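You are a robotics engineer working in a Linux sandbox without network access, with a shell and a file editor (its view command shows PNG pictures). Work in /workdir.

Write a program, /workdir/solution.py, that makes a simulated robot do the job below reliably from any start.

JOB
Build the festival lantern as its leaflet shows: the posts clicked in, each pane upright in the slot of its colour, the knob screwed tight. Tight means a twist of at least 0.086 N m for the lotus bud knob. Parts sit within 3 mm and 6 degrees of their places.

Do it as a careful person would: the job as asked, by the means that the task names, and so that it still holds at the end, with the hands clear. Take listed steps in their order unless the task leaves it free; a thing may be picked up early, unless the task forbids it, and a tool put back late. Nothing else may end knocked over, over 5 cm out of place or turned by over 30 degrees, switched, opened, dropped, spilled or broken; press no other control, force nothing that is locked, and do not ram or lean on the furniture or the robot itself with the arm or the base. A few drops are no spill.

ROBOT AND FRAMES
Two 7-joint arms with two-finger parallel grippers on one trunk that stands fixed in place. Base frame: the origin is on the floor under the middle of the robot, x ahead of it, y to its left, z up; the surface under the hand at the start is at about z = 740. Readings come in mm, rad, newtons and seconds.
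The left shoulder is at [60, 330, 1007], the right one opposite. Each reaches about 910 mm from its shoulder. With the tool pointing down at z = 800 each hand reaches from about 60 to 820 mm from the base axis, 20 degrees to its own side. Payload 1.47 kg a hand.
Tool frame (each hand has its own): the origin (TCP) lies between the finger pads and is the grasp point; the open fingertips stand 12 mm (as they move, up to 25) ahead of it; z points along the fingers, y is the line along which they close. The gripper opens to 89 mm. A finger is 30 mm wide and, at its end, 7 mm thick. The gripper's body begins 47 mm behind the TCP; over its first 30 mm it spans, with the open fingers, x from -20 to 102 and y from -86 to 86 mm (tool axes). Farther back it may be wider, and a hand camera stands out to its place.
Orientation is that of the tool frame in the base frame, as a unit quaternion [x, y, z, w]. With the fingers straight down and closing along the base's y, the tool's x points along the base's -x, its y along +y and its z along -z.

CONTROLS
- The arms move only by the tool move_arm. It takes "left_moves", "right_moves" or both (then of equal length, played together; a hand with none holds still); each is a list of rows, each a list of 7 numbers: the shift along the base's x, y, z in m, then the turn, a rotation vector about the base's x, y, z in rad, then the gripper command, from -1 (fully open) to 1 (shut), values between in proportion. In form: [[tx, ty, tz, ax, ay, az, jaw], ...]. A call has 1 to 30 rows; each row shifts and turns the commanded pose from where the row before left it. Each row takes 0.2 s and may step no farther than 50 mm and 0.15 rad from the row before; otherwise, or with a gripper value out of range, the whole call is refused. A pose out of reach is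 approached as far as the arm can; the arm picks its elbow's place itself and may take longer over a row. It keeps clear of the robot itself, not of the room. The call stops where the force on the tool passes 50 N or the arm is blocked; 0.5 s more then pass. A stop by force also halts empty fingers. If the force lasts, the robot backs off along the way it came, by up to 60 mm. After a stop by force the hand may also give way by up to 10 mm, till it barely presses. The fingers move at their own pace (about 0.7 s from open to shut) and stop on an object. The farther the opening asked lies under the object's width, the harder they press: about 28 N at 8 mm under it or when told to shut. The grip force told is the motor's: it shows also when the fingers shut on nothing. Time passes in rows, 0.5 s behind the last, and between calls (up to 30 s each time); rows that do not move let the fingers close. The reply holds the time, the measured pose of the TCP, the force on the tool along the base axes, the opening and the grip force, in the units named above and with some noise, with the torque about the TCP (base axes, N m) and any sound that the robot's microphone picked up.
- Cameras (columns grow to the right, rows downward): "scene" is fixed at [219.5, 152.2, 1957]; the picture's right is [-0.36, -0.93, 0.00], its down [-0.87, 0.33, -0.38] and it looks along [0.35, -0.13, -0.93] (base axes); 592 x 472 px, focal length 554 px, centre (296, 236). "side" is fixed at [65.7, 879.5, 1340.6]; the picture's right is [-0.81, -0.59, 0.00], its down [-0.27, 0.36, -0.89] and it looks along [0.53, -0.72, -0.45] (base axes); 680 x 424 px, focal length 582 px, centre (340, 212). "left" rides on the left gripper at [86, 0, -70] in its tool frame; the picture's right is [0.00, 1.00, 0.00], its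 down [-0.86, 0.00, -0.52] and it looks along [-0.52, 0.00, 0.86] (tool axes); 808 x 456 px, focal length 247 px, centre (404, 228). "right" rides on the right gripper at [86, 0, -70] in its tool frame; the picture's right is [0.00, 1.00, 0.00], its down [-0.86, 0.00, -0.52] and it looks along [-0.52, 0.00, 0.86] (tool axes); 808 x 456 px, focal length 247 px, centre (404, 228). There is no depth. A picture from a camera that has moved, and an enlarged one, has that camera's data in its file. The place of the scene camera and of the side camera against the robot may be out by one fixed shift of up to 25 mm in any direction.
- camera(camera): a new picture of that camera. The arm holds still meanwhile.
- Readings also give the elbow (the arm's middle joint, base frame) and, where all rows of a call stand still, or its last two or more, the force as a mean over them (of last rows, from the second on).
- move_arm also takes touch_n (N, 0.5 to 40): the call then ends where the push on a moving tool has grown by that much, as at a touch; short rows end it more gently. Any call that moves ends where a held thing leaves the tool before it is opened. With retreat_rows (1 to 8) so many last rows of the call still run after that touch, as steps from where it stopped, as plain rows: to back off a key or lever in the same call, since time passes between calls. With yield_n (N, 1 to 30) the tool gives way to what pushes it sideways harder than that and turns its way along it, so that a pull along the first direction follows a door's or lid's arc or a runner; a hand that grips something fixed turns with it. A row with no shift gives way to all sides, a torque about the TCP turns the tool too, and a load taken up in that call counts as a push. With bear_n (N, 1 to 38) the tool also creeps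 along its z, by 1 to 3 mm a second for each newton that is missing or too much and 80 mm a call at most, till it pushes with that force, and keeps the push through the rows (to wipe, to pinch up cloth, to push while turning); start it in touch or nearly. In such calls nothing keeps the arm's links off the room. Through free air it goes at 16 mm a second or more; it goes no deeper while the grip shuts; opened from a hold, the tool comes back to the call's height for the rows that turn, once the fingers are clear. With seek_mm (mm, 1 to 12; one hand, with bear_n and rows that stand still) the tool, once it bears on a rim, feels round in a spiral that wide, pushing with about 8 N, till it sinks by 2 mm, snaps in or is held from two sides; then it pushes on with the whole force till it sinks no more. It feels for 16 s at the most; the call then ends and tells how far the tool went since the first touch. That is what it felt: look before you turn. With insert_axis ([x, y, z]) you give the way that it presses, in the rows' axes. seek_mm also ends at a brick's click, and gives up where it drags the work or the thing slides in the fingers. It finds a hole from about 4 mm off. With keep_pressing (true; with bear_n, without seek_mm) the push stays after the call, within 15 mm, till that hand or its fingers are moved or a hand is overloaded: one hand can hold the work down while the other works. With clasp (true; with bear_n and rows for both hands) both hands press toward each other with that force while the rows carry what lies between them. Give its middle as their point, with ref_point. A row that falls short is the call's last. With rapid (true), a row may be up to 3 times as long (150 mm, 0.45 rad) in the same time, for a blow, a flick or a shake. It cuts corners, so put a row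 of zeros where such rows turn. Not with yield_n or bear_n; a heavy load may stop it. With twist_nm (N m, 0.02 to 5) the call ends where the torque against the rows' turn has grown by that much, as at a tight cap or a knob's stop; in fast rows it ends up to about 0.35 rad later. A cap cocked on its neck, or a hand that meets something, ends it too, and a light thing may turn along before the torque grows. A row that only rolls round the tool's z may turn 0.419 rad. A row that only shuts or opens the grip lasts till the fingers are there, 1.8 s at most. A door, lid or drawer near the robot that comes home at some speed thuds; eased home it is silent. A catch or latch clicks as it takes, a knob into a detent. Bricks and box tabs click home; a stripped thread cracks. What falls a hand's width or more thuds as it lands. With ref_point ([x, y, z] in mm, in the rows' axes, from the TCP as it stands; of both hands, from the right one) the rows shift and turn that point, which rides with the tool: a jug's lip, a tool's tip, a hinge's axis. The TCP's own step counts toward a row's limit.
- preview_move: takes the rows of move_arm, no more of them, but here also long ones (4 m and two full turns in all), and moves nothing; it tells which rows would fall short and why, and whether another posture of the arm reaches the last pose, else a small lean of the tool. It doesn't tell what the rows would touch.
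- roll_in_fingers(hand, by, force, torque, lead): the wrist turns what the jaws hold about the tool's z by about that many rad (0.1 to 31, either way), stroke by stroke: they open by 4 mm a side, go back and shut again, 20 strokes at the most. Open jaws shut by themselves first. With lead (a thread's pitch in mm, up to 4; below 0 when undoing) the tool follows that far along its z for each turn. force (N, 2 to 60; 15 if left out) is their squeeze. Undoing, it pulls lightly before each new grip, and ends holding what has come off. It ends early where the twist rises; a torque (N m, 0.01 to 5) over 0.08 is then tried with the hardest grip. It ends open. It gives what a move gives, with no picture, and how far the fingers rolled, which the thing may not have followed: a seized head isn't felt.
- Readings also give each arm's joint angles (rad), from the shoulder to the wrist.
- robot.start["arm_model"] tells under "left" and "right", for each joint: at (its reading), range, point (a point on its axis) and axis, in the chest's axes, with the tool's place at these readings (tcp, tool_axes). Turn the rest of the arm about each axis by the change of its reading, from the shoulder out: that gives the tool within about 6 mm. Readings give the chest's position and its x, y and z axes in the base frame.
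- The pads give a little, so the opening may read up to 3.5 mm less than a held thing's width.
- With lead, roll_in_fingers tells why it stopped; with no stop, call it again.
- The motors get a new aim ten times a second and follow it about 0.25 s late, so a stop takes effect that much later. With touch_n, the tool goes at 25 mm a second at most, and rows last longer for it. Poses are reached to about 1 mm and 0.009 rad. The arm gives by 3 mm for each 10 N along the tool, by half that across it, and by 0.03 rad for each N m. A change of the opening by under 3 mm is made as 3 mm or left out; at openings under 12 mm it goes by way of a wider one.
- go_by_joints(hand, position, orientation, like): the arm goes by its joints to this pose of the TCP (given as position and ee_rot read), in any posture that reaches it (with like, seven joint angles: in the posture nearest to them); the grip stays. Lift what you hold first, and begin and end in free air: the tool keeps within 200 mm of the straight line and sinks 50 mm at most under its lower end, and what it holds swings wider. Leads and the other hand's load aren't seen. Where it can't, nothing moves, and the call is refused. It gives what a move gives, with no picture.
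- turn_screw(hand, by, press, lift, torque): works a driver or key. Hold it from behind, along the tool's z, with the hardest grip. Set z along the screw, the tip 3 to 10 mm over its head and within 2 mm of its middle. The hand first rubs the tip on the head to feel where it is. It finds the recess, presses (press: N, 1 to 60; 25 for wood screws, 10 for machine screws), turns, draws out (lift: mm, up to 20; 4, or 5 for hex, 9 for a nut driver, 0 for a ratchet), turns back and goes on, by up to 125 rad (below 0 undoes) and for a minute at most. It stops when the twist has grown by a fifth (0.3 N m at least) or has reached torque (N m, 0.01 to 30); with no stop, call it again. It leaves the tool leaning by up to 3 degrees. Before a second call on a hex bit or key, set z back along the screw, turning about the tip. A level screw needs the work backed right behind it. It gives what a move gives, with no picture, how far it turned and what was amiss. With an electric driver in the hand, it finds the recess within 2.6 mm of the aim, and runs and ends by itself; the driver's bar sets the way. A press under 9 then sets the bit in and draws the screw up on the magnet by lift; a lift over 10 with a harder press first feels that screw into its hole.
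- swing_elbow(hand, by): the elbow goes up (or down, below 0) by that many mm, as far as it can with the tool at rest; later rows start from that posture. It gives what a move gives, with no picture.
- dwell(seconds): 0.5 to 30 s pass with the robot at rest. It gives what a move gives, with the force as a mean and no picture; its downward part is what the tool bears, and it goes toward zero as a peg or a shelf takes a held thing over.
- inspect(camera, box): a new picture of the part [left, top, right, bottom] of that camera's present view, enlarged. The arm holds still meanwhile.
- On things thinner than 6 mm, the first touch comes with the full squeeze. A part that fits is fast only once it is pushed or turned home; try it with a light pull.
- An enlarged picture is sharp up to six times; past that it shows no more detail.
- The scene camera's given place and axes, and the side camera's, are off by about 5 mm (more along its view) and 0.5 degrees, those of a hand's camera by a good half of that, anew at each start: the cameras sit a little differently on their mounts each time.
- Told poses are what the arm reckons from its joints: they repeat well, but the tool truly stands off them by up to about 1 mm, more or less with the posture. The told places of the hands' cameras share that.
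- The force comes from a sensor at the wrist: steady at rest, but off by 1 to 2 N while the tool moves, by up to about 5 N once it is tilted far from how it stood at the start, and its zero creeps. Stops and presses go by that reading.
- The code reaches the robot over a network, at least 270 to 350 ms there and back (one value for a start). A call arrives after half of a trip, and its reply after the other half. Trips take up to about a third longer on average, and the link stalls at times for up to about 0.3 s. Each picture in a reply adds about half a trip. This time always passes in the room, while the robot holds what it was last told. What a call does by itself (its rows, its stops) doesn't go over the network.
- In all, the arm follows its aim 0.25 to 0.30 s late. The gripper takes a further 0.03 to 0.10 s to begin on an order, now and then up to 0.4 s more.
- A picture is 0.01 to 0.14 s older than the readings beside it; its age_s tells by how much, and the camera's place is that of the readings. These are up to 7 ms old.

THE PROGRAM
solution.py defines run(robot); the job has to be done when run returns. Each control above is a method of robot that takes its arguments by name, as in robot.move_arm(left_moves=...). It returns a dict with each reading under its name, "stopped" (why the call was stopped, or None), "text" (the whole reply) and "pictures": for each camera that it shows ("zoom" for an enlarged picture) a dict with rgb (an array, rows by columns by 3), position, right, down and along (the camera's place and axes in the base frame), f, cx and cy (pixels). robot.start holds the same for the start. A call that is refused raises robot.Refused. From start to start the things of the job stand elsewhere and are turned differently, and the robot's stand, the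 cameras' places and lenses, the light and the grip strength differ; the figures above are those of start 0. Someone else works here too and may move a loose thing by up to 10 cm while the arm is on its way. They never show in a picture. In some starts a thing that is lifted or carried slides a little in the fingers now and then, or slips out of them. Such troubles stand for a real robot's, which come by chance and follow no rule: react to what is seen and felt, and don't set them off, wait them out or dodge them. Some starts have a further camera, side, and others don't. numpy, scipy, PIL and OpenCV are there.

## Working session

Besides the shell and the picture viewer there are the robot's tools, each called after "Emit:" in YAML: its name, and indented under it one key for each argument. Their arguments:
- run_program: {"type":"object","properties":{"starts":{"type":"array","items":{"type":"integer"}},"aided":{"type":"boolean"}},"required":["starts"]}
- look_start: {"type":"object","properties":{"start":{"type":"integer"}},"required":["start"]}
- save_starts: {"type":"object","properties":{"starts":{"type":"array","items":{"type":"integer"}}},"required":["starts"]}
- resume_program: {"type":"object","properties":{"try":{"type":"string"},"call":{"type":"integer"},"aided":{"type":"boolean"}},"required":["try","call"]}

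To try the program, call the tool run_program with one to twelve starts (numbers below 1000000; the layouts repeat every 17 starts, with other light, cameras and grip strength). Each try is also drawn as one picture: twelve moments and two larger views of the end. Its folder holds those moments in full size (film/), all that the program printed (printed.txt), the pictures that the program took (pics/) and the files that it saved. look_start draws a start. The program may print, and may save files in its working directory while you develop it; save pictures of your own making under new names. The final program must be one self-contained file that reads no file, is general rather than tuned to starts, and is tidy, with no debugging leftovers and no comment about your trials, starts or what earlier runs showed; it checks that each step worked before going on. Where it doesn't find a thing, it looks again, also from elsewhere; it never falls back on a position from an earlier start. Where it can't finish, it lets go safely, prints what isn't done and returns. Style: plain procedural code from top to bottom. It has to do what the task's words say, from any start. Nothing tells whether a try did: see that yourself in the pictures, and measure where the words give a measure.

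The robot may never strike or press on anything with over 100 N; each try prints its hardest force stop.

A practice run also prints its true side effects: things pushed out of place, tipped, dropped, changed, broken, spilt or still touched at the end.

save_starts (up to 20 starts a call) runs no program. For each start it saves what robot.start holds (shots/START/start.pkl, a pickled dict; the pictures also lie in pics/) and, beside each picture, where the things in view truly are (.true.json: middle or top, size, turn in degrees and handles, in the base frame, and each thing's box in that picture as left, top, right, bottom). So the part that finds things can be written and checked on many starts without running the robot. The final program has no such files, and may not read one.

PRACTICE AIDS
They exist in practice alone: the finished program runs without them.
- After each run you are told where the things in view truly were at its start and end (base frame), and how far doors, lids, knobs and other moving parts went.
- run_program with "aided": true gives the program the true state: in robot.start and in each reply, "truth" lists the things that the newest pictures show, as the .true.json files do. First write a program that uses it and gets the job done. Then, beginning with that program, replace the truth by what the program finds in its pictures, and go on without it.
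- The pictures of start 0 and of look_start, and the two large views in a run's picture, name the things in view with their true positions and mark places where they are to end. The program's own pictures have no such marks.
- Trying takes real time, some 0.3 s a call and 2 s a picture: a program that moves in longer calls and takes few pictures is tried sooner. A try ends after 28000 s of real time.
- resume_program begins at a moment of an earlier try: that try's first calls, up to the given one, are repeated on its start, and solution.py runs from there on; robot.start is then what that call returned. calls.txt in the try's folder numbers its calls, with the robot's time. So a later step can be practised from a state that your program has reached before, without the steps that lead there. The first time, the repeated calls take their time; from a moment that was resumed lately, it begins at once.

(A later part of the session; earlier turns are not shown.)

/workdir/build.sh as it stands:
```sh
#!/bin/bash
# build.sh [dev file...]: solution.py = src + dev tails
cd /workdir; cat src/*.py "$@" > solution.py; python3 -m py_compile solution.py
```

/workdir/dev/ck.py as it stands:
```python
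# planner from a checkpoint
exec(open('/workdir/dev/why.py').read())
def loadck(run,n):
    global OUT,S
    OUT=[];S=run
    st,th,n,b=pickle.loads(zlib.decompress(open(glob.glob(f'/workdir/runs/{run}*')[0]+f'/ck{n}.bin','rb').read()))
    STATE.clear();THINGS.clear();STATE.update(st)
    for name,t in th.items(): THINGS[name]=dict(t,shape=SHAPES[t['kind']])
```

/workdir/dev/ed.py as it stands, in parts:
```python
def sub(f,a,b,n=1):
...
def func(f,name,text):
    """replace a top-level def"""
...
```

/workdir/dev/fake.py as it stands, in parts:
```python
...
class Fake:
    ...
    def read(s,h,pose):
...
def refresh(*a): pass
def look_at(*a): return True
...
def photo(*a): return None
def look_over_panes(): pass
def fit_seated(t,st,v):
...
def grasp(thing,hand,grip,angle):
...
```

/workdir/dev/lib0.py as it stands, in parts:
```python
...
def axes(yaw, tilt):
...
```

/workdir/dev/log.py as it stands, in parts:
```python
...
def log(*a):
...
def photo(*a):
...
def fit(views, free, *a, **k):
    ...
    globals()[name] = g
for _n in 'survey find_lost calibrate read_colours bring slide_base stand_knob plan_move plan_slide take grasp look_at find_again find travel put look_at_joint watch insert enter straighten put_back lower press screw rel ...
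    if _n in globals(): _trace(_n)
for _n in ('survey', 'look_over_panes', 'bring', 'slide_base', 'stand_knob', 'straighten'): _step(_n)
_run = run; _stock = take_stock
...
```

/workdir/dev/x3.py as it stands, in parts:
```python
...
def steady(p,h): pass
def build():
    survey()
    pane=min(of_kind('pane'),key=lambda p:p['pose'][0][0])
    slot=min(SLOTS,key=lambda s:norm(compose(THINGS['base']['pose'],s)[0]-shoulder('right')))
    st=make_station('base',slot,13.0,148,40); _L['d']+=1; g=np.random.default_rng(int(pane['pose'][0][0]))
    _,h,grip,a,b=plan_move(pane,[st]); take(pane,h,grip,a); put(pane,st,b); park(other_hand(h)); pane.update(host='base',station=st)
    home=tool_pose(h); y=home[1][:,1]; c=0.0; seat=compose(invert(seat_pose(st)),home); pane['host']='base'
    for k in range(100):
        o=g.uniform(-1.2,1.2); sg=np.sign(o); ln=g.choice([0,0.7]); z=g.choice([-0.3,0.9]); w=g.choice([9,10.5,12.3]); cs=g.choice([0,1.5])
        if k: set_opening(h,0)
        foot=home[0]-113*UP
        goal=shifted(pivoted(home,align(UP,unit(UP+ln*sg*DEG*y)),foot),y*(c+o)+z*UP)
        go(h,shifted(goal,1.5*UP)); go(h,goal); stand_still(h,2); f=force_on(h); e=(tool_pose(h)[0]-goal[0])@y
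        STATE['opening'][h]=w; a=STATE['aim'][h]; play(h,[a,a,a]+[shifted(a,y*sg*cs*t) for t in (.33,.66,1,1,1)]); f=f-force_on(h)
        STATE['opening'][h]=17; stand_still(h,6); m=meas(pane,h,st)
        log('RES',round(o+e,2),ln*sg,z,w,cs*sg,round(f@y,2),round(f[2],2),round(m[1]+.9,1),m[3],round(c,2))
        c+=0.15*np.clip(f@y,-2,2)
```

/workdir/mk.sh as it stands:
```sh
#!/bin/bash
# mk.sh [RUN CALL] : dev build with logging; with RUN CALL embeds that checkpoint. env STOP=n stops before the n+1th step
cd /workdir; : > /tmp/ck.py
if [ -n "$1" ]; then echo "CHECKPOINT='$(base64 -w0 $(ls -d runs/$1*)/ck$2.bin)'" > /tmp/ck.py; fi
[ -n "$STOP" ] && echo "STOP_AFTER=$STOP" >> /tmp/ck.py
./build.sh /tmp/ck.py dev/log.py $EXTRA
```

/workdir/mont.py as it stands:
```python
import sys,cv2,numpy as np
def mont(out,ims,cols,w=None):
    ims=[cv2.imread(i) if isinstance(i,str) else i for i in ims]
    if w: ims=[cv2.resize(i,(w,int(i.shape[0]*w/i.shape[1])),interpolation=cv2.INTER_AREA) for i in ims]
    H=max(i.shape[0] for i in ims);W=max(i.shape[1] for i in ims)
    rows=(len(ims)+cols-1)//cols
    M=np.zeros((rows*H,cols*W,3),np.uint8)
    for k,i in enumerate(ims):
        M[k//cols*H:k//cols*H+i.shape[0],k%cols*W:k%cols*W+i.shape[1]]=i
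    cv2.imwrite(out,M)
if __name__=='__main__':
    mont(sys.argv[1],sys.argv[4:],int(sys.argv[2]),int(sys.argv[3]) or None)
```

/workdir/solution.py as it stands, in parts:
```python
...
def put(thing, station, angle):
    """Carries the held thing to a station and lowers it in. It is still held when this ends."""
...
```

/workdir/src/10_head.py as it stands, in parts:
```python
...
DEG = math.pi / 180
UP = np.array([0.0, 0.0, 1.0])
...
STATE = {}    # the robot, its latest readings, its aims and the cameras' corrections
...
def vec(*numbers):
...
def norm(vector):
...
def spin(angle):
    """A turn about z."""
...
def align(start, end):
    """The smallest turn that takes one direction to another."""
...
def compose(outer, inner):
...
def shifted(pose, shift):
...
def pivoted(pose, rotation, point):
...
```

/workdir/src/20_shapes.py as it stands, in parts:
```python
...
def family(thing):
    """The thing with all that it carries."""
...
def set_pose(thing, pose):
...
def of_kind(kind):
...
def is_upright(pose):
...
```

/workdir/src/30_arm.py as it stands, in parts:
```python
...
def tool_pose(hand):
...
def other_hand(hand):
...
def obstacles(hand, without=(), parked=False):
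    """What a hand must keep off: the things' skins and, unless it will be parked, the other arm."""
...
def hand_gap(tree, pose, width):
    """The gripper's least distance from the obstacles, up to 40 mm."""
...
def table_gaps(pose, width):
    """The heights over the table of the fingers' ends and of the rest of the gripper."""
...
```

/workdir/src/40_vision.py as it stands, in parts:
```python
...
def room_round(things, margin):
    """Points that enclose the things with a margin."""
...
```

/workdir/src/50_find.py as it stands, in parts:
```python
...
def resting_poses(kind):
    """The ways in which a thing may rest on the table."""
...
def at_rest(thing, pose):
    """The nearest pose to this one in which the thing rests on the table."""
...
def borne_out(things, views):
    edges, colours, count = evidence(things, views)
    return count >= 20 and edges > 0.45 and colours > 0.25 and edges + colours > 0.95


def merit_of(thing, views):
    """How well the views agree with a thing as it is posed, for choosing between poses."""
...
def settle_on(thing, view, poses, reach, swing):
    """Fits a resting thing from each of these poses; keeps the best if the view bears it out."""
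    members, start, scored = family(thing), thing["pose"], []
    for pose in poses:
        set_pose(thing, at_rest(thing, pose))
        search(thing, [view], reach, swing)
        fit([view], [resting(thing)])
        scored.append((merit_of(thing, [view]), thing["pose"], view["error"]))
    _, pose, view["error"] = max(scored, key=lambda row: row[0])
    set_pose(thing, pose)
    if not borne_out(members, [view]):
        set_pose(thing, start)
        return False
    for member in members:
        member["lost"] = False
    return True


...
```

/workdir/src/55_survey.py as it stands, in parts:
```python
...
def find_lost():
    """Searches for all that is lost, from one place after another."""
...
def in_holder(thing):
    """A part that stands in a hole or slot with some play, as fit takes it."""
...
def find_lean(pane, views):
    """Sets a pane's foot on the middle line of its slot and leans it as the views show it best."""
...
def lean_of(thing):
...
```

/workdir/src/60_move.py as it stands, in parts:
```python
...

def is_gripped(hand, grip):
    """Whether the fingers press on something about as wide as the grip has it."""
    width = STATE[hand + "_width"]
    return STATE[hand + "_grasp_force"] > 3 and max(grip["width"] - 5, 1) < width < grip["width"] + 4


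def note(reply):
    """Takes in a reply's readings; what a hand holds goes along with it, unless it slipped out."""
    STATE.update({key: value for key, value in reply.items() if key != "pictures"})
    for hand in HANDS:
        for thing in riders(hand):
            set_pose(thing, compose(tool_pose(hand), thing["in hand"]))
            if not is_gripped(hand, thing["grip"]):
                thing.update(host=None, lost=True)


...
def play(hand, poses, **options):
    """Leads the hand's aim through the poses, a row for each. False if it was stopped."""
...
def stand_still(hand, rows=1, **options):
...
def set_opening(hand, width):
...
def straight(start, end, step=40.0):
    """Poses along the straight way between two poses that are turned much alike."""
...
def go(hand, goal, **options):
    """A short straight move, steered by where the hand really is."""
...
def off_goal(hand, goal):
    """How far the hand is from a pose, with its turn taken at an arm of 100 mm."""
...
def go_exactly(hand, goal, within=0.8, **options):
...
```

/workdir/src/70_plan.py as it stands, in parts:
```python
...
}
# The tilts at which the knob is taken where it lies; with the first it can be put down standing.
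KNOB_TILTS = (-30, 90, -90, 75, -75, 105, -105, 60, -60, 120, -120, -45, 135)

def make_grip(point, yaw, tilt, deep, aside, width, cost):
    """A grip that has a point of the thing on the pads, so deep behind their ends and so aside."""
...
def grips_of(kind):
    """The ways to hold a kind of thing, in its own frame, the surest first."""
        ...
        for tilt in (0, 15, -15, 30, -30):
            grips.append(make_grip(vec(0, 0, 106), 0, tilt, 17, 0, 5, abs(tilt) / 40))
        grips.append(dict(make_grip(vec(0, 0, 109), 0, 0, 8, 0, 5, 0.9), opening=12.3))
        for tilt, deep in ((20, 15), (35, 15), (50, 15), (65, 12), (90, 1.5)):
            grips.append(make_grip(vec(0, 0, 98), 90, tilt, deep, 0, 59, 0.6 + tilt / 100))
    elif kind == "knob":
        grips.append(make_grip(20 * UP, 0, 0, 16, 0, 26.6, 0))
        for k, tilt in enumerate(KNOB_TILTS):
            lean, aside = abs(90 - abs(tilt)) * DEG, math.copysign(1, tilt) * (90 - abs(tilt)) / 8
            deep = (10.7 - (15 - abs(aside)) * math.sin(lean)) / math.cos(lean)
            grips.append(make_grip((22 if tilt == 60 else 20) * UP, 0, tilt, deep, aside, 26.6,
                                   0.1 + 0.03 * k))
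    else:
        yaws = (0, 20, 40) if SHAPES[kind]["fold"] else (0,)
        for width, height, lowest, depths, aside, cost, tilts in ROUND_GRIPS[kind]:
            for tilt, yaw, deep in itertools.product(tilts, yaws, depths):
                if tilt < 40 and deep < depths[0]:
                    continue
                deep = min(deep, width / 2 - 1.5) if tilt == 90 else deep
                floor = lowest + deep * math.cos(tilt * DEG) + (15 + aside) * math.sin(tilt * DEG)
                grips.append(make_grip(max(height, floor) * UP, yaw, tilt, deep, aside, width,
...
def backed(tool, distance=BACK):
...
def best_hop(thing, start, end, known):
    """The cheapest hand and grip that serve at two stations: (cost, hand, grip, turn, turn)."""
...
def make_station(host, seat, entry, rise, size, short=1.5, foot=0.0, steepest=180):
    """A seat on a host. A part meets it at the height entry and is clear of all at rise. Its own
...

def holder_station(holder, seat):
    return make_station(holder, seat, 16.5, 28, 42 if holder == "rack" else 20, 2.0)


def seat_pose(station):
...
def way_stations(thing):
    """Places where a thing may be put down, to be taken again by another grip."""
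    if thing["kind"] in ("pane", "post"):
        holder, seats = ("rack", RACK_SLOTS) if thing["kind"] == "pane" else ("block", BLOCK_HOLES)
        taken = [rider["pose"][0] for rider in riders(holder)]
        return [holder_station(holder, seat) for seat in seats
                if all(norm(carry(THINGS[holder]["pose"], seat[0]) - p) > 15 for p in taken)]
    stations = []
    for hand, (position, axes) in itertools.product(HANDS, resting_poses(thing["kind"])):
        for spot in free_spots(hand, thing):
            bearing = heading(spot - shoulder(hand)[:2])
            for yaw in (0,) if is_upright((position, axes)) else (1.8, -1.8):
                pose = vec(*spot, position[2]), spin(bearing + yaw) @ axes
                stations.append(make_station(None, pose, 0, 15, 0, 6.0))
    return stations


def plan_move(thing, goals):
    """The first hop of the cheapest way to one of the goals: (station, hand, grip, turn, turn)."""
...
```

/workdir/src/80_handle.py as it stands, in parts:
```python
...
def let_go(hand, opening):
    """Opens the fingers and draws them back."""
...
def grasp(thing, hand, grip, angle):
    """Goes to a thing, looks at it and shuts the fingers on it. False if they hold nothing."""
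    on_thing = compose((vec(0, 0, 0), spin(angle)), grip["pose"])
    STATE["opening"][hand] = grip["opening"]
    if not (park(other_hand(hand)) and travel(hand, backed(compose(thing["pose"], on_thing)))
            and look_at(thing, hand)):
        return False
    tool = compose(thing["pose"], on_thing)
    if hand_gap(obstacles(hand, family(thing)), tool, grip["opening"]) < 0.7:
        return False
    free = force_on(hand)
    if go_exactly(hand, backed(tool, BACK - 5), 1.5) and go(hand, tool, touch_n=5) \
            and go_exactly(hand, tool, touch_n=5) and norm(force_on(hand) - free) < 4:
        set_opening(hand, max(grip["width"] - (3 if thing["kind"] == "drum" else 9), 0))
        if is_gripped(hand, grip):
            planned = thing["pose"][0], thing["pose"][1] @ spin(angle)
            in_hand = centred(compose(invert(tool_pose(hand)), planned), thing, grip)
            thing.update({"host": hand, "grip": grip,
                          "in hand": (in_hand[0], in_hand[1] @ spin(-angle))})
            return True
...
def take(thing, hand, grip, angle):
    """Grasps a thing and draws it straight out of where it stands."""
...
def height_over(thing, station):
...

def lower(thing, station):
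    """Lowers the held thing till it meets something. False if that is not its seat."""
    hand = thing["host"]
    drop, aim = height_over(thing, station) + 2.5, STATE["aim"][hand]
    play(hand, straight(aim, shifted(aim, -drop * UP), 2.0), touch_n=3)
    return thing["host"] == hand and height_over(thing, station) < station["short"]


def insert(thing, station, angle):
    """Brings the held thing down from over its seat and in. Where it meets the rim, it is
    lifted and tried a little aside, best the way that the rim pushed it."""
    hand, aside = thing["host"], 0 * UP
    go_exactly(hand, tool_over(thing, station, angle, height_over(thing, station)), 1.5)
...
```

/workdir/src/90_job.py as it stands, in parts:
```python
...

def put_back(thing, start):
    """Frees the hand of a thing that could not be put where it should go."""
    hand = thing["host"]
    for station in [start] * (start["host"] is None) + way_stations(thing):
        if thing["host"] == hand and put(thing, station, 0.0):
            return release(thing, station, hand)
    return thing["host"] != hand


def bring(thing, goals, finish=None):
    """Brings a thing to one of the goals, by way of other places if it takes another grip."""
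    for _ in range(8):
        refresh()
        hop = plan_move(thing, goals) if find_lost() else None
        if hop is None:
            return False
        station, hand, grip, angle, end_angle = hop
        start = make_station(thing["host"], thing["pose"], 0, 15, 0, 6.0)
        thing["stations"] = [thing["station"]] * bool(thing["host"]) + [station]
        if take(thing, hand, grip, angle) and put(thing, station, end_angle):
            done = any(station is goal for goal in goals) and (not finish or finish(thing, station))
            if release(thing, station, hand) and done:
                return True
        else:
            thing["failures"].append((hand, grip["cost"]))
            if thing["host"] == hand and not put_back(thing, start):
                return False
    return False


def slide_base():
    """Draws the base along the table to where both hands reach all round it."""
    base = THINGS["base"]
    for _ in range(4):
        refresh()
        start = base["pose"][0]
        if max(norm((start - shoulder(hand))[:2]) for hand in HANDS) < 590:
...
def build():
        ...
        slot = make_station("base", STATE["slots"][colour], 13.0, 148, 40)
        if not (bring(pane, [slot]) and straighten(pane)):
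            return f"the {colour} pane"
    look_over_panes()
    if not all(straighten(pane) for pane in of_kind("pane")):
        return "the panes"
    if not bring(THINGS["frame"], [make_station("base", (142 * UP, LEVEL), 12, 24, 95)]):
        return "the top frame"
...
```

```bash
cd /workdir && cat > /tmp/e.py <<'E'
exec(open('dev/ed.py').read())
sub('50','edges + colours > 0.95','edges + colours > 0.9')
sub('50','''        scored.append((merit_of(thing, [view]), thing["pose"], view["error"]))
''','''        scored.append((merit_of(thing, [view]) - 0.03 * bool(scored), thing["pose"], view["error"]))
''')
sub('50','''    """Fits a resting thing from each of these poses; keeps the best if the view bears it out."""
''','''    """Fits a resting thing from each of these poses, the likeliest first. Keeps the best fit if
    the view bears it out."""
''')
func('60','is_gripped','''
def is_gripped(hand, grip):
    """Whether the fingers press on something about as wide as the grip has it."""
    width = STATE[hand + "_width"]
    return STATE[hand + "_grasp_force"] > 3 and max(grip["width"] - 5, 1) < width < grip["width"] + 4


def still_holds(hand, grip):
    """Whether something still keeps the fingers from the opening asked."""
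    return STATE["opening"][hand] + 1.2 < STATE[hand + "_width"] < grip["width"] + 4
''')
sub('60','''            if not is_gripped(hand, thing["grip"]):''','''            if not still_holds(hand, thing["grip"]):''')
# knob grips
sub('70','''KNOB_TILTS = (-30, 90, -90, 75, -75, 105, -105, 60, -60, 120, -120, -45, 135)''','''KNOB_TILTS = (-30, 90, -90, 75, -75, 105, -105, -60, 120, -120, -45, 135, 60)''')
sub('70','''# The tilts at which the knob is taken where it lies; with the first it can be put down standing.''',
'''# The tilts at which the knob is taken where it lies; the first and last can stand it up.''')
sub('70','''            lean, aside = abs(90 - abs(tilt)) * DEG, math.copysign(1, tilt) * (90 - abs(tilt)) / 8
            deep = (10.7 - (15 - abs(aside)) * math.sin(lean)) / math.cos(lean)
            grips.append(make_grip((22 if tilt == 60 else 20) * UP, 0, tilt, deep, aside, 26.6,
                                   0.1 + 0.03 * k))
''','''            lean = abs(90 - abs(tilt)) * DEG
            deep = 11.3 / (math.sin(lean) + math.cos(lean))
            aside = np.sign(tilt * (90 - abs(tilt))) * (15 - deep)
            grips.append(make_grip(19.3 * UP, 0, tilt, deep, aside, 26.6, 0.1 + 0.03 * k))
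''')
sub('70','''                pose = vec(*spot, position[2]), spin(bearing + yaw) @ axes
                stations.append(make_station(None, pose, 0, 15, 0, 6.0))
''','''                height = position[2] + 5 * is_upright((position, axes))
                stations.append(table_station((vec(*spot, height), spin(bearing + yaw) @ axes)))
''')
sub('70','''def holder_station(''','''def table_station(pose):
    """A place on the table; a thing is lowered there till it or a finger touches."""
    return make_station(None, pose, 0, 30, 0, 30.0)


def holder_station(''')
# handling
func('80','steady','')
sub('80','''    if hand_gap(obstacles(hand, family(thing)), tool, grip["opening"]) < 0.7:
        return False
''','''    if off_goal(hand, backed(tool)) > 25 \\
            or hand_gap(obstacles(hand, family(thing)), tool, grip["opening"]) < 0.7:
        return False
''')
func('80','lower','''
def lower(thing, station):
    """Lowers the held thing till it meets something, and harder if it sticks on the way in.
    False if it does not get to its seat."""
    hand = thing["host"]
    for push in (3, 5, 8):
        drop, aim = height_over(thing, station) + 8, STATE["aim"][hand]
        play(hand, straight(aim, shifted(aim, -drop * UP), 2.0), touch_n=push)
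        if thing["host"] != hand or height_over(thing, station) < station["short"]:
            return thing["host"] == hand
    return False
''')
func('80','release','''
def stand_free(pane, hand):
    """Opens the fingers round a pane, at first only a little. It has play in its slot and may
    tip; then it is taken again and set down a little to the other side."""
    home, aside = tool_pose(hand), 0.0
    across = home[1][:, 1]
    for tries_left in range(11, -1, -1):
        for opening in (10.5, 17):
            STATE["opening"][hand] = opening
            stand_still(hand, 6)
        views = [photo(hand, room_round([pane], 10))]
        find_lean(pane, views)
        fit(views, [in_holder(pane)])
        lean = pane["pose"][1][:, 2] @ across
        if abs(lean) < 1.9 * DEG or not tries_left:
            break
        aside = np.clip(aside - math.copysign(0.3, lean), -0.6, 0.6)
        set_opening(hand, 0)
        for rise in (2.0, -0.3):
            go(hand, shifted(home, aside * across + rise * UP))


def sits_at(thing, station):
    """Whether a thing is known to sit in a station's seat; a pane may yet lean there."""
    if thing["lost"] or thing["station"] is not station or thing["host"] != station["host"]:
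        return False
    off = norm(thing["pose"][0] - seat_pose(station)[0])
    return off < 4 if thing["kind"] == "pane" else off < 2.5 and lean_of(thing) < 4.5 * DEG


def release(thing, station, hand):
    """Lets go of a thing at its station and checks with both cameras that it sits right."""
    thing.update(host=station["host"], station=station, lost=False)
    if thing["kind"] == "pane" and station["host"] == "base":
        stand_free(thing, hand)
    let_go(hand, max(thing["grip"]["opening"], STATE["opening"][hand]))
    if station["host"] is None:
        set_pose(thing, at_rest(thing, thing["pose"]))
        return look_at(thing, hand) and is_upright(thing["pose"]) == is_upright(station["seat"])
    views = [view for view in (photo(camera, room_round([thing], 45))
                               for camera in (hand, other_hand(hand))) if view]
    return fit_seated(thing, station, views) and sits_at(thing, station)
''')
func('80','straighten','''
def has_tipped(pane):
    return lean_of(pane) > 3 * DEG


def straighten(pane):
    """Sets a pane upright that has tipped against a rail of its slot."""
    for _ in range(4):
        if pane["lost"] or not has_tipped(pane):
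            break
        here = make_station(None, pane["pose"], 0, 0, 0)
        cost, *hop = best_hop(pane, here, here, {})
        if cost < math.inf and grasp(pane, *hop[:3]):
            hand, (foot, axes) = hop[0], pane["pose"]
            go_exactly(hand, pivoted(tool_pose(hand), align(axes[:, 2], UP), foot), touch_n=8)
            release(pane, pane["station"], hand)
        elif cost < math.inf:
            pane["failures"].append((hop[0], hop[1]["cost"]))
    return not pane["lost"] and not has_tipped(pane)
''')
func('90','bring','''
def bring(thing, goals, finish=None):
    """Brings a thing to one of the goals, by way of other places if it takes another grip.
    finish is what remains to be done there before the hand lets go."""
    for _ in range(10):
        refresh()
        if not find_lost():
            return False
        if not finish and any(sits_at(thing, goal) for goal in goals):
            return True
        hop = plan_move(thing, goals)
        if hop is None:
            return False
        station, hand, grip, angle, end_angle = hop
        start = thing["station"] if thing["host"] else table_station(thing["pose"])
        thing["stations"] = [start, station]
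        if take(thing, hand, grip, angle) and put(thing, station, end_angle):
            arrived = any(station is goal for goal in goals)
            finished = arrived and finish is not None and finish(thing, station)
            if release(thing, station, hand) and arrived and not finish or finished:
                return True
        else:
            thing["failures"].append((hand, grip["cost"]))
            if thing["host"] == hand and not put_back(thing, start):
                return False
    return False
''')
func('90','put_back','''
def put_back(thing, start):
    """Frees the hand of a thing that could not be put where it should go."""
    hand = thing["host"]
    for station in [start] * (start["host"] is None) + way_stations(thing)[:3]:
        if thing["host"] == hand and put(thing, station, 0.0):
            release(thing, station, hand)
    return thing["host"] != hand
''')
sub('90','''        if not (bring(pane, [slot]) and straighten(pane)):
            return f"the {colour} pane"
    look_over_panes()
    if not all(straighten(pane) for pane in of_kind("pane")):
        return "the panes"
''','''        if not bring(pane, [slot]):
            return f"the {colour} pane"
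        straighten(pane)
    if not set_panes_upright():
        return "the panes"
''')
sub('90','''def build():''','''def set_panes_upright():
    """Looks the panes over, and straightens those that have tipped, till all stand."""
    for _ in range(4):
        look_over_panes()
        tipped = [pane for pane in of_kind("pane") if has_tipped(pane)]
        if not tipped:
            return True
        for pane in tipped:
            straighten(pane)
    return False


def build():''')
sub('dev/log.py',"release fit_seated find_seated","release stand_free set_panes_upright fit_seated find_seated")
sub('dev/log.py',"('survey', 'look_over_panes', 'bring',","('survey', 'set_panes_upright', 'bring',")
E
python3 /tmp/e.py; cat > /tmp/t.py <<'E'
exec(open('/workdir/dev/off.py').read())
lie,st=resting_poses('knob')
for g in grips_of('knob'):
    best=max((min(table_gaps(compose((lie[0],lie[1]@spin(a)),g['pose']),26.6)[0],99),table_gaps(compose((lie[0],lie[1]@spin(a)),g['pose']),41.6)[1],a) for a in (0,math.pi) if compose((lie[0],lie[1]@spin(a)),g['pose'])[1][2,2]<.1)
    print(g['tilt'],np.round(best,1),np.round(table_gaps(compose(st,g['pose']),26.6),1))
E
python3 /tmp/t.py; sed -i 's/^def look_over_panes(): pass/def look_over_panes(): pass\ndef stand_free(*a): pass/' dev/fake.py; python3 dev/fake.py '[0,3,7,10]' 1
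```

```text
0 [ -2.7 -38.7   3.1] [ 4. 42.]
-30 [ 1.8 23.6  3.1] [ 1.3 27.1]
90 [ 1. 40.  0.] [  4.3 -38.7]
-90 [ 1.  40.   3.1] [  4.3 -92.7]
75 [ 2.4 40.8  0. ] [ -3.2 -17.8]
-75 [ 2.4 40.8  3.1] [ -3.2 -74.6]
105 [ 1.6 38.6  0. ] [  2.9 -66.8]
-105 [ 1.6 38.6  3.1] [   2.9 -113.7]
-60 [ 2.2 37.3  3.1] [ -3.7 -44.7]
120 [ 1.8 34.3  0. ] [ -2.7 -94.4]
-120 [ 1.8 19.2  3.1] [  -2.7 -131.1]
-45 [ 2.  31.4  3.1] [-1.9 -9.8]
135 [ 2.  27.8  0. ] [  -7.6 -117.1]
60 [ 2.2 36.4  0. ] [-3.7 11. ]
0 29s sim554 OK [500. -10.] knobR60 lampL45 drumR50 baseL45 poL0 poL0 poL0 poL0 poL0 poL0 paR0 paR0 paR0 paR20e paR0 paR0 paR20e paR0 frameL0 roofR0 knobR0
3 28s sim504 OK [480. -40.] knobL-30 lampR35 drumR35 baseL45 poL0 poL0 poL0 poL0 poL0 poL0 paR0 paR0 paR0 paR0 paR0 paR0 frameL0 roofR0 knobR0
7 32s sim552 OK [510.   0.] knobR-30 lampL45 drumR45 baseR45 poL0 poL0 poL0 poL0 poL0 poL15 poL0 paR0 paR0 paR0 paR20e paR0 paR0 paR0 frameL0 roofR0 knobR0
10 30s sim553 OK [450.   0.] knobL90 knobL60 lampR35 drumL35 baseR-45 poL0 poL0 poL0 poL0 poL0 poL0 paR0 paR0 paR0 paR0 paR0 paR0 frameL0 roofR0 knobL0
```

```bash
cd /workdir && sed -i 's/deep = 11.3 \//deep = 11.1 \//' src/70_plan.py && ./mk.sh
```

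```text
(no output)
```

Emit:
run_program:
  starts: [0,3,7,9,10,14]

```text
start 0: the program ran to its end; ended at 1528 s after 797 calls; force stops 0; side effects: none; picture: runs/023_start0/film.png
truly, at the start (base frame, mm): lantern base middle [665.0, -49.0, 756.0], turned -99.0 degrees; lantern lamp middle [495.0, -113.0, 790.0], turned -7.0 degrees; shadow drum middle [849.0, -13.0, 768.0], turned -159.0 degrees; carp pane middle [695.0, -237.0, 805.0], turned -85.0 degrees; star pane middle [800.0, -228.0, 805.0], turned -85.0 degrees; lotus pane middle [626.0, -243.0, 805.0], turned -85.0 degrees; moon pane middle [730.0, -234.0, 805.0], turned -85.0 degrees; hare pane middle [661.0, -240.0, 805.0], turned -85.0 degrees; drum pane middle [765.0, -231.0, 805.0], turned -85.0 degrees; top frame middle [579.0, 365.0, 772.0], turned 167.0 degrees; lantern roof middle [574.0, -524.0, 762.0], turned 31.0 degrees; lantern post middle [598.0, 175.0, 813.0], turned -79.0 degrees; lantern post middle [638.0, 183.0, 813.0], turned -79.0 degrees; lantern post middle [677.0, 191.0, 813.0], turned -79.0 degrees; lantern post middle [606.0, 136.0, 813.0], turned -79.0 degrees; lantern post middle [646.0, 144.0, 813.0], turned -79.0 degrees
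truly, at the end (base frame, mm): lantern base middle [506.0, -16.0, 756.0], turned -105.0 degrees; lantern lamp middle [506.0, -17.0, 808.0], turned -20.0 degrees; shadow drum middle [505.0, -17.0, 822.0], turned -178.0 degrees; carp pane middle [432.0, 3.0, 817.0], turned -105.0 degrees; star pane middle [456.0, -65.0, 817.0], turned 135.0 degrees; lotus pane middle [523.0, -83.0, 817.0], turned -165.0 degrees; moon pane middle [572.0, -35.0, 817.0], turned -105.0 degrees; hare pane middle [555.0, 32.0, 817.0], turned 135.0 degrees; drum pane middle [486.0, 57.0, 817.0], turned -165.0 degrees; top frame middle [506.0, -16.0, 914.0], turned 136.0 degrees; lantern roof middle [505.0, -17.0, 914.0], turned 76.0 degrees; lantern post middle [562.0, -73.0, 826.0], turned -91.0 degrees; lantern post middle [485.0, -94.0, 826.0], turned -97.0 degrees; lantern post middle [428.0, -37.0, 826.0], turned -89.0 degrees; lantern post middle [583.0, 4.0, 826.0], turned -88.0 degrees; lantern post middle [526.0, 61.0, 826.0], turned -89.0 degrees
survey ok #2-38 93s; stand_knob ok #38-52 41s;  lamp ok #52-84 57s;  drum ok #84-115 56s; slide_base ok #115-128 29s;  post 2 ok #128-170 72s;  post 1 ok #170-208 56s;  post 4 ok #208-250 62s;  post 3 ok #250-291 60s;  post 6 ok #291-328 59s;  post 5 ok #328-365 60s;  pane 2 ok #365-403 71s; straighten pane 2 ok #403-403 0s;  pane 4 ok #403-451 81s; straighten pane 4 ok #451-451 0s;  pane 1 ok #451-493 73s; straighten pane 1 ok #493-493 0s;  pane 6 ok #493-565 124s; straighten pane 6 ok #565-565 0s;  pane 3 ok #565-606 70s; straighten pane 3 ok #606-606 0s;  pane 5 ok #606-678 120s; straighten pane 5 ok #678-678 0s; set_panes_upright ok #678-682 12s;  frame ok #682-716 50s;  roof ok #716-749 56s;  knob ok #749-794 205s; The lantern is built.
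cpu 134s calls 797 time 1527

start 3: the program ran to its end; ended at 2066 s after 1021 calls; force stops 0; side effects: none; picture: runs/023_start3/film.png
truly, at the start (base frame, mm): lantern base middle [620.0, -61.0, 756.0], turned 8.0 degrees; lantern lamp middle [856.0, -230.0, 790.0], turned 134.0 degrees; shadow drum middle [877.0, -326.0, 768.0], turned -79.0 degrees; carp pane middle [627.0, -233.0, 805.0], turned -93.0 degrees; star pane middle [731.0, -238.0, 805.0], turned -93.0 degrees; lotus pane middle [557.0, -230.0, 805.0], turned -93.0 degrees; moon pane middle [662.0, -234.0, 805.0], turned -93.0 degrees; hare pane middle [592.0, -231.0, 805.0], turned -93.0 degrees; drum pane middle [697.0, -236.0, 805.0], turned -93.0 degrees; top frame middle [646.0, 317.0, 772.0], turned -65.0 degrees; lantern roof middle [633.0, -424.0, 762.0], turned -14.0 degrees; lantern post middle [566.0, 158.0, 813.0], turned -91.0 degrees; lantern post middle [606.0, 157.0, 813.0], turned -91.0 degrees; lantern post middle [646.0, 156.0, 813.0], turned -91.0 degrees; lantern post middle [565.0, 118.0, 813.0], turned -91.0 degrees; lantern post middle [605.0, 117.0, 813.0], turned -91.0 degrees
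truly, at the end (base frame, mm): lantern base middle [486.0, -46.0, 756.0], turned 7.0 degrees; lantern lamp middle [487.0, -45.0, 808.0], turned 114.0 degrees; shadow drum middle [486.0, -46.0, 822.0], turned -70.0 degrees; carp pane middle [495.0, -115.0, 817.0], turned -174.0 degrees; star pane middle [550.0, -74.0, 817.0], turned -113.0 degrees; lotus pane middle [541.0, -4.0, 817.0], turned -54.0 degrees; moon pane middle [479.0, 23.0, 817.0], turned -173.0 degrees; hare pane middle [417.0, -15.0, 817.0], turned -113.0 degrees; drum pane middle [430.0, -86.0, 817.0], turned 126.0 degrees; top frame middle [485.0, -45.0, 914.0], turned -113.0 degrees; lantern roof middle [484.0, -45.0, 914.0], turned 5.0 degrees; lantern post middle [534.0, -110.0, 826.0], turned -90.0 degrees; lantern post middle [455.0, -119.0, 826.0], turned -101.0 degrees; lantern post middle [407.0, -55.0, 826.0], turned -87.0 degrees; lantern post middle [566.0, -37.0, 826.0], turned -115.0 degrees; lantern post middle [518.0, 28.0, 826.0], turned -115.0 degrees
survey ok #2-37 93s; stand_knob ok #37-53 47s;  lamp ok #53-87 65s;  drum ok #87-121 66s; slide_base ok #121-135 33s;  post 2 ok #135-176 74s;  post 1 ok #176-213 59s;  post 4 ok #213-252 62s;  post 3 ok #252-291 61s;  post 6 ok #291-327 60s;  post 5 ok #327-364 61s;  pane 2 ok #364-397 66s; straighten pane 2 ok #397-397 0s;  pane 4 ok #397-433 65s; straighten pane 4 ok #433-433 0s;  pane 1 ok #433-763 640s; straighten pane 1 ok #763-763 0s;  pane 6 ok #763-802 77s; straighten pane 6 ok #802-802 0s;  pane 3 ok #802-851 89s; straighten pane 3 ok #851-851 0s;  pane 5 ok #851-891 75s; straighten pane 5 ok #891-891 0s; set_panes_upright ok #891-895 14s;  frame ok #895-928 52s;  roof ok #928-962 61s;  knob ok #962-1019 228s; The lantern is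 built.
cpu 212s calls 1021 time 2066

start 7: the program ran to its end; ended at 1556 s after 843 calls; force stops 0; side effects: none; picture: runs/023_start7/film.png
truly, at the start (base frame, mm): lantern base middle [611.0, 42.0, 756.0], turned -78.0 degrees; lantern lamp middle [805.0, 9.0, 790.0], turned -93.0 degrees; shadow drum middle [922.0, -167.0, 768.0], turned -81.0 degrees; carp pane middle [642.0, -181.0, 805.0], turned -78.0 degrees; star pane middle [745.0, -160.0, 805.0], turned -78.0 degrees; lotus pane middle [574.0, -195.0, 805.0], turned -78.0 degrees; moon pane middle [677.0, -174.0, 805.0], turned -78.0 degrees; hare pane middle [608.0, -188.0, 805.0], turned -78.0 degrees; drum pane middle [711.0, -167.0, 805.0], turned -78.0 degrees; top frame middle [716.0, 426.0, 772.0], turned 89.0 degrees; lantern roof middle [676.0, -402.0, 762.0], turned 16.0 degrees; lantern post middle [674.0, 246.0, 813.0], turned -86.0 degrees; lantern post middle [714.0, 249.0, 813.0], turned -86.0 degrees; lantern post middle [754.0, 252.0, 813.0], turned -86.0 degrees; lantern post middle [677.0, 206.0, 813.0], turned -86.0 degrees; lantern post middle [717.0, 209.0, 813.0], turned -86.0 degrees
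truly, at the end (base frame, mm): lantern base middle [520.0, 7.0, 756.0], turned -81.0 degrees; shadow drum middle [520.0, 6.0, 822.0], turned -85.0 degrees; carp pane middle [449.0, -4.0, 817.0], turned -81.0 degrees; star pane middle [495.0, -58.0, 817.0], turned 159.0 degrees; lotus pane middle [563.0, -47.0, 817.0], turned -141.0 degrees; moon pane middle [586.0, 18.0, 817.0], turned -81.0 degrees; hare pane middle [545.0, 71.0, 817.0], turned 159.0 degrees; drum pane middle [476.0, 61.0, 817.0], turned -141.0 degrees; top frame middle [520.0, 6.0, 914.0], turned 39.0 degrees; lantern roof middle [520.0, 5.0, 914.0], turned 40.0 degrees; lantern post middle [594.0, -22.0, 826.0], turned -89.0 degrees; lantern post middle [532.0, -72.0, 826.0], turned -115.0 degrees; lantern post middle [457.0, -43.0, 826.0], turned -115.0 degrees; lantern post middle [445.0, 36.0, 826.0], turned -112.0 degrees; lotus bud knob middle [632.0, -212.0, 772.0], turned 140.0 degrees
survey ok #2-41 98s; stand_knob ok #41-58 48s;  lamp ok #58-94 67s;  drum ok #94-129 65s; slide_base ok #129-144 36s;  post 2 ok #144-189 78s;  post 1 ok #189-227 61s;  post 4 ok #227-266 62s;  post 3 ok #266-301 58s;  post 6 ok #301-338 61s;  post 5 ok #338-402 107s;  pane 2 ok #402-442 74s; straighten pane 2 ok #442-442 0s;  pane 4 ok #442-481 70s; straighten pane 4 ok #481-481 0s;  pane 1 ok #481-520 69s; straighten pane 1 ok #520-520 0s;  pane 6 ok #520-591 124s; straighten pane 6 ok #591-607 29s;  pane 3 ok #607-650 77s; straighten pane 3 ok #650-650 0s;  pane 5 ok #650-712 103s; straighten pane 5 ok #712-712 0s; set_panes_upright ok #712-732 45s;  frame ok #732-760 46s;  roof ok #760-795 60s;  knob FAILED #795-842 98s; Not done: the knob and what follows.
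cpu 147s calls 843 time 1555

start 9: the program ran to its end; ended at 1478 s after 723 calls; force stops 0; side effects: none; picture: runs/023_start9/film.png
truly, at the start (base frame, mm): lantern base middle [604.0, -55.0, 756.0], turned -8.0 degrees; lantern lamp middle [844.0, 42.0, 790.0], turned -91.0 degrees; shadow drum middle [770.0, 174.0, 768.0], turned -73.0 degrees; carp pane middle [651.0, -272.0, 805.0], turned -74.0 degrees; star pane middle [752.0, -243.0, 805.0], turned -74.0 degrees; lotus pane middle [583.0, -292.0, 805.0], turned -74.0 degrees; moon pane middle [684.0, -263.0, 805.0], turned -74.0 degrees; hare pane middle [617.0, -282.0, 805.0], turned -74.0 degrees; drum pane middle [718.0, -253.0, 805.0], turned -74.0 degrees; top frame middle [611.0, 343.0, 772.0], turned -132.0 degrees; lantern roof middle [756.0, -492.0, 762.0], turned -1.0 degrees; lantern post middle [607.0, 157.0, 813.0], turned -88.0 degrees; lantern post middle [647.0, 159.0, 813.0], turned -88.0 degrees; lantern post middle [687.0, 160.0, 813.0], turned -88.0 degrees; lantern post middle [609.0, 117.0, 813.0], turned -88.0 degrees; lantern post middle [649.0, 119.0, 813.0], turned -88.0 degrees
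truly, at the end (base frame, mm): lantern base middle [501.0, -24.0, 756.0], turned -11.0 degrees; lantern lamp middle [501.0, -24.0, 808.0], turned -109.0 degrees; shadow drum middle [501.0, -25.0, 822.0], turned -97.0 degrees; carp pane middle [488.0, -92.0, 817.0], turned -11.0 degrees; star pane middle [553.0, -69.0, 817.0], turned 48.0 degrees; lotus pane middle [566.0, -1.0, 817.0], turned 109.0 degrees; moon pane middle [515.0, 44.0, 817.0], turned -11.0 degrees; hare pane middle [449.0, 22.0, 817.0], turned 49.0 degrees; drum pane middle [435.0, -46.0, 817.0], turned 110.0 degrees; top frame middle [501.0, -24.0, 914.0], turned 169.0 degrees; lantern roof middle [502.0, -24.0, 914.0], turned 30.0 degrees; lantern post middle [579.0, -40.0, 826.0], turned -84.0 degrees; lantern post middle [554.0, 36.0, 826.0], turned -89.0 degrees; lantern post middle [475.0, 52.0, 826.0], turned -71.0 degrees; lantern post middle [527.0, -100.0, 826.0], turned -105.0 degrees; lantern post middle [448.0, -84.0, 826.0], turned -122.0 degrees
survey ok #2-38 93s; stand_knob ok #38-54 45s;  lamp ok #54-90 69s;  drum ok #90-122 61s; slide_base ok #122-134 24s;  post 2 ok #134-169 67s;  post 1 ok #169-208 60s;  post 4 ok #208-244 56s;  post 3 ok #244-284 61s;  post 6 ok #284-323 65s;  post 5 ok #323-357 61s;  pane 2 ok #357-390 62s; straighten pane 2 ok #390-390 0s;  pane 4 ok #390-428 65s; straighten pane 4 ok #428-428 0s;  pane 1 ok #428-461 63s; straighten pane 1 ok #461-461 0s;  pane 6 ok #461-498 74s; straighten pane 6 ok #498-498 0s;  pane 3 ok #498-543 80s; straighten pane 3 ok #543-543 0s;  pane 5 ok #543-585 75s; straighten pane 5 ok #585-585 0s; set_panes_upright ok #585-590 17s;  frame ok #590-628 56s;  roof ok #628-664 62s;  knob ok #664-719 236s; The lantern is built.
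cpu 127s calls 723 time 1477

start 10: the program ran to its end; ended at 1606 s after 828 calls; force stops 0; side effects: none; picture: runs/023_start10/film.png
truly, at the start (base frame, mm): lantern base middle [665.0, -5.0, 756.0], turned 177.0 degrees; lantern lamp middle [866.0, -84.0, 790.0], turned -45.0 degrees; shadow drum middle [836.0, 60.0, 768.0], turned 105.0 degrees; carp pane middle [636.0, -167.0, 805.0], turned -96.0 degrees; star pane middle [740.0, -178.0, 805.0], turned -96.0 degrees; lotus pane middle [567.0, -159.0, 805.0], turned -96.0 degrees; moon pane middle [671.0, -170.0, 805.0], turned -96.0 degrees; hare pane middle [601.0, -163.0, 805.0], turned -96.0 degrees; drum pane middle [706.0, -174.0, 805.0], turned -96.0 degrees; top frame middle [672.0, 392.0, 772.0], turned 22.0 degrees; lantern roof middle [585.0, -373.0, 762.0], turned -47.0 degrees; lantern post middle [550.0, 204.0, 813.0], turned -95.0 degrees; lantern post middle [590.0, 200.0, 813.0], turned -95.0 degrees; lantern post middle [629.0, 197.0, 813.0], turned -95.0 degrees; lantern post middle [546.0, 164.0, 813.0], turned -95.0 degrees; lantern post middle [586.0, 161.0, 813.0], turned -95.0 degrees
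truly, at the end (base frame, mm): lantern base middle [476.0, 3.0, 756.0], turned 179.0 degrees; lantern lamp middle [477.0, 3.0, 808.0], turned -4.0 degrees; shadow drum middle [477.0, 4.0, 822.0], turned 114.0 degrees; carp pane middle [477.0, 72.0, 817.0], turned 179.0 degrees; star pane middle [417.0, 38.0, 817.0], turned -121.0 degrees; lotus pane middle [416.0, -31.0, 817.0], turned -61.0 degrees; moon pane middle [476.0, -67.0, 817.0], turned 179.0 degrees; hare pane middle [536.0, -33.0, 817.0], turned -121.0 degrees; drum pane middle [537.0, 36.0, 817.0], turned -61.0 degrees; top frame middle [476.0, 3.0, 914.0], turned 0.0 degrees; lantern roof middle [477.0, 3.0, 914.0], turned 0.0 degrees; lantern post middle [515.0, -67.0, 826.0], turned -94.0 degrees; lantern post middle [435.0, -66.0, 826.0], turned -102.0 degrees; lantern post middle [396.0, 4.0, 826.0], turned -79.0 degrees; lantern post middle [556.0, 2.0, 826.0], turned -106.0 degrees; lantern post middle [517.0, 72.0, 826.0], turned -106.0 degrees
survey ok #2-52 99s; stand_knob ok #52-86 98s;  lamp ok #86-125 74s;  drum ok #125-158 57s; slide_base ok #158-171 29s;  post 2 ok #171-208 66s;  post 1 ok #208-246 59s;  post 4 ok #246-286 65s;  post 3 ok #286-325 60s;  post 6 ok #325-362 60s;  post 5 ok #362-403 68s;  pane 5 ok #403-439 62s; straighten pane 5 ok #439-455 26s;  pane 3 ok #455-500 73s; straighten pane 3 ok #500-500 0s;  pane 6 ok #500-538 66s; straighten pane 6 ok #538-538 0s;  pane 1 ok #538-577 69s; straighten pane 1 ok #577-577 0s;  pane 4 ok #577-615 68s; straighten pane 4 ok #615-615 0s;  pane 2 ok #615-655 69s; straighten pane 2 ok #655-655 0s; set_panes_upright ok #655-686 59s;  frame ok #686-722 53s;  roof ok #722-753 54s;  knob ok #753-826 251s; The lantern is built.
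cpu 160s calls 828 time 1606

start 14: the program ran to its end; ended at 1610 s after 776 calls; force stops 0; side effects: none; picture: runs/023_start14/film.png
truly, at the start (base frame, mm): lantern base middle [671.0, 50.0, 756.0], turned -95.0 degrees; lantern lamp middle [500.0, 223.0, 790.0], turned -8.0 degrees; shadow drum middle [458.0, 93.0, 768.0], turned -29.0 degrees; carp pane middle [708.0, -158.0, 805.0], turned -102.0 degrees; star pane middle [810.0, -180.0, 805.0], turned -102.0 degrees; lotus pane middle [639.0, -144.0, 805.0], turned -102.0 degrees; moon pane middle [742.0, -166.0, 805.0], turned -102.0 degrees; hare pane middle [673.0, -151.0, 805.0], turned -102.0 degrees; drum pane middle [776.0, -173.0, 805.0], turned -102.0 degrees; top frame middle [651.0, 404.0, 772.0], turned 143.0 degrees; lantern roof middle [643.0, -374.0, 762.0], turned 9.0 degrees; lantern post middle [563.0, 243.0, 813.0], turned -86.0 degrees; lantern post middle [603.0, 246.0, 813.0], turned -86.0 degrees; lantern post middle [643.0, 248.0, 813.0], turned -86.0 degrees; lantern post middle [565.0, 203.0, 813.0], turned -86.0 degrees; lantern post middle [605.0, 206.0, 813.0], turned -86.0 degrees
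truly, at the end (base frame, mm): lantern base middle [516.0, -3.0, 756.0], turned -96.0 degrees; lantern lamp middle [516.0, -3.0, 808.0], turned -33.0 degrees; shadow drum middle [515.0, -3.0, 822.0], turned -55.0 degrees; carp pane middle [447.0, 4.0, 817.0], turned -96.0 degrees; star pane middle [475.0, -59.0, 817.0], turned 144.0 degrees; lotus pane middle [545.0, -66.0, 817.0], turned -156.0 degrees; moon pane middle [585.0, -10.0, 817.0], turned -95.0 degrees; hare pane middle [557.0, 54.0, 817.0], turned 144.0 degrees; drum pane middle [487.0, 60.0, 817.0], turned -156.0 degrees; top frame middle [516.0, -3.0, 914.0], turned 85.0 degrees; lantern roof middle [516.0, -2.0, 914.0], turned 24.0 degrees; lantern post middle [581.0, -50.0, 826.0], turned -82.0 degrees; lantern post middle [589.0, 30.0, 826.0], turned -82.0 degrees; lantern post middle [524.0, 77.0, 826.0], turned -65.0 degrees; lantern post middle [508.0, -82.0, 826.0], turned -119.0 degrees; lantern post middle [443.0, -36.0, 826.0], turned -122.0 degrees
survey ok #2-37 94s; stand_knob ok #37-51 43s;  lamp ok #51-86 70s;  drum ok #86-126 73s; slide_base ok #126-141 37s;  post 2 ok #141-184 77s;  post 1 ok #184-221 60s;  post 4 ok #221-256 58s;  post 3 ok #256-298 67s;  post 6 ok #298-332 60s;  post 5 ok #332-371 73s;  pane 5 ok #371-405 69s; straighten pane 5 ok #405-405 0s;  pane 3 ok #405-447 78s; straighten pane 3 ok #447-447 0s;  pane 6 ok #447-484 68s; straighten pane 6 ok #484-484 0s;  pane 1 ok #484-559 131s; straighten pane 1 ok #559-559 0s;  pane 4 ok #559-600 73s; straighten pane 4 ok #600-600 0s;  pane 2 ok #600-638 71s; straighten pane 2 ok #638-638 0s; set_panes_upright ok #638-663 53s;  frame ok #663-696 52s;  roof ok #696-725 55s;  knob ok #725-772 224s; The lantern is built.
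cpu 130s calls 775 time 1609
```

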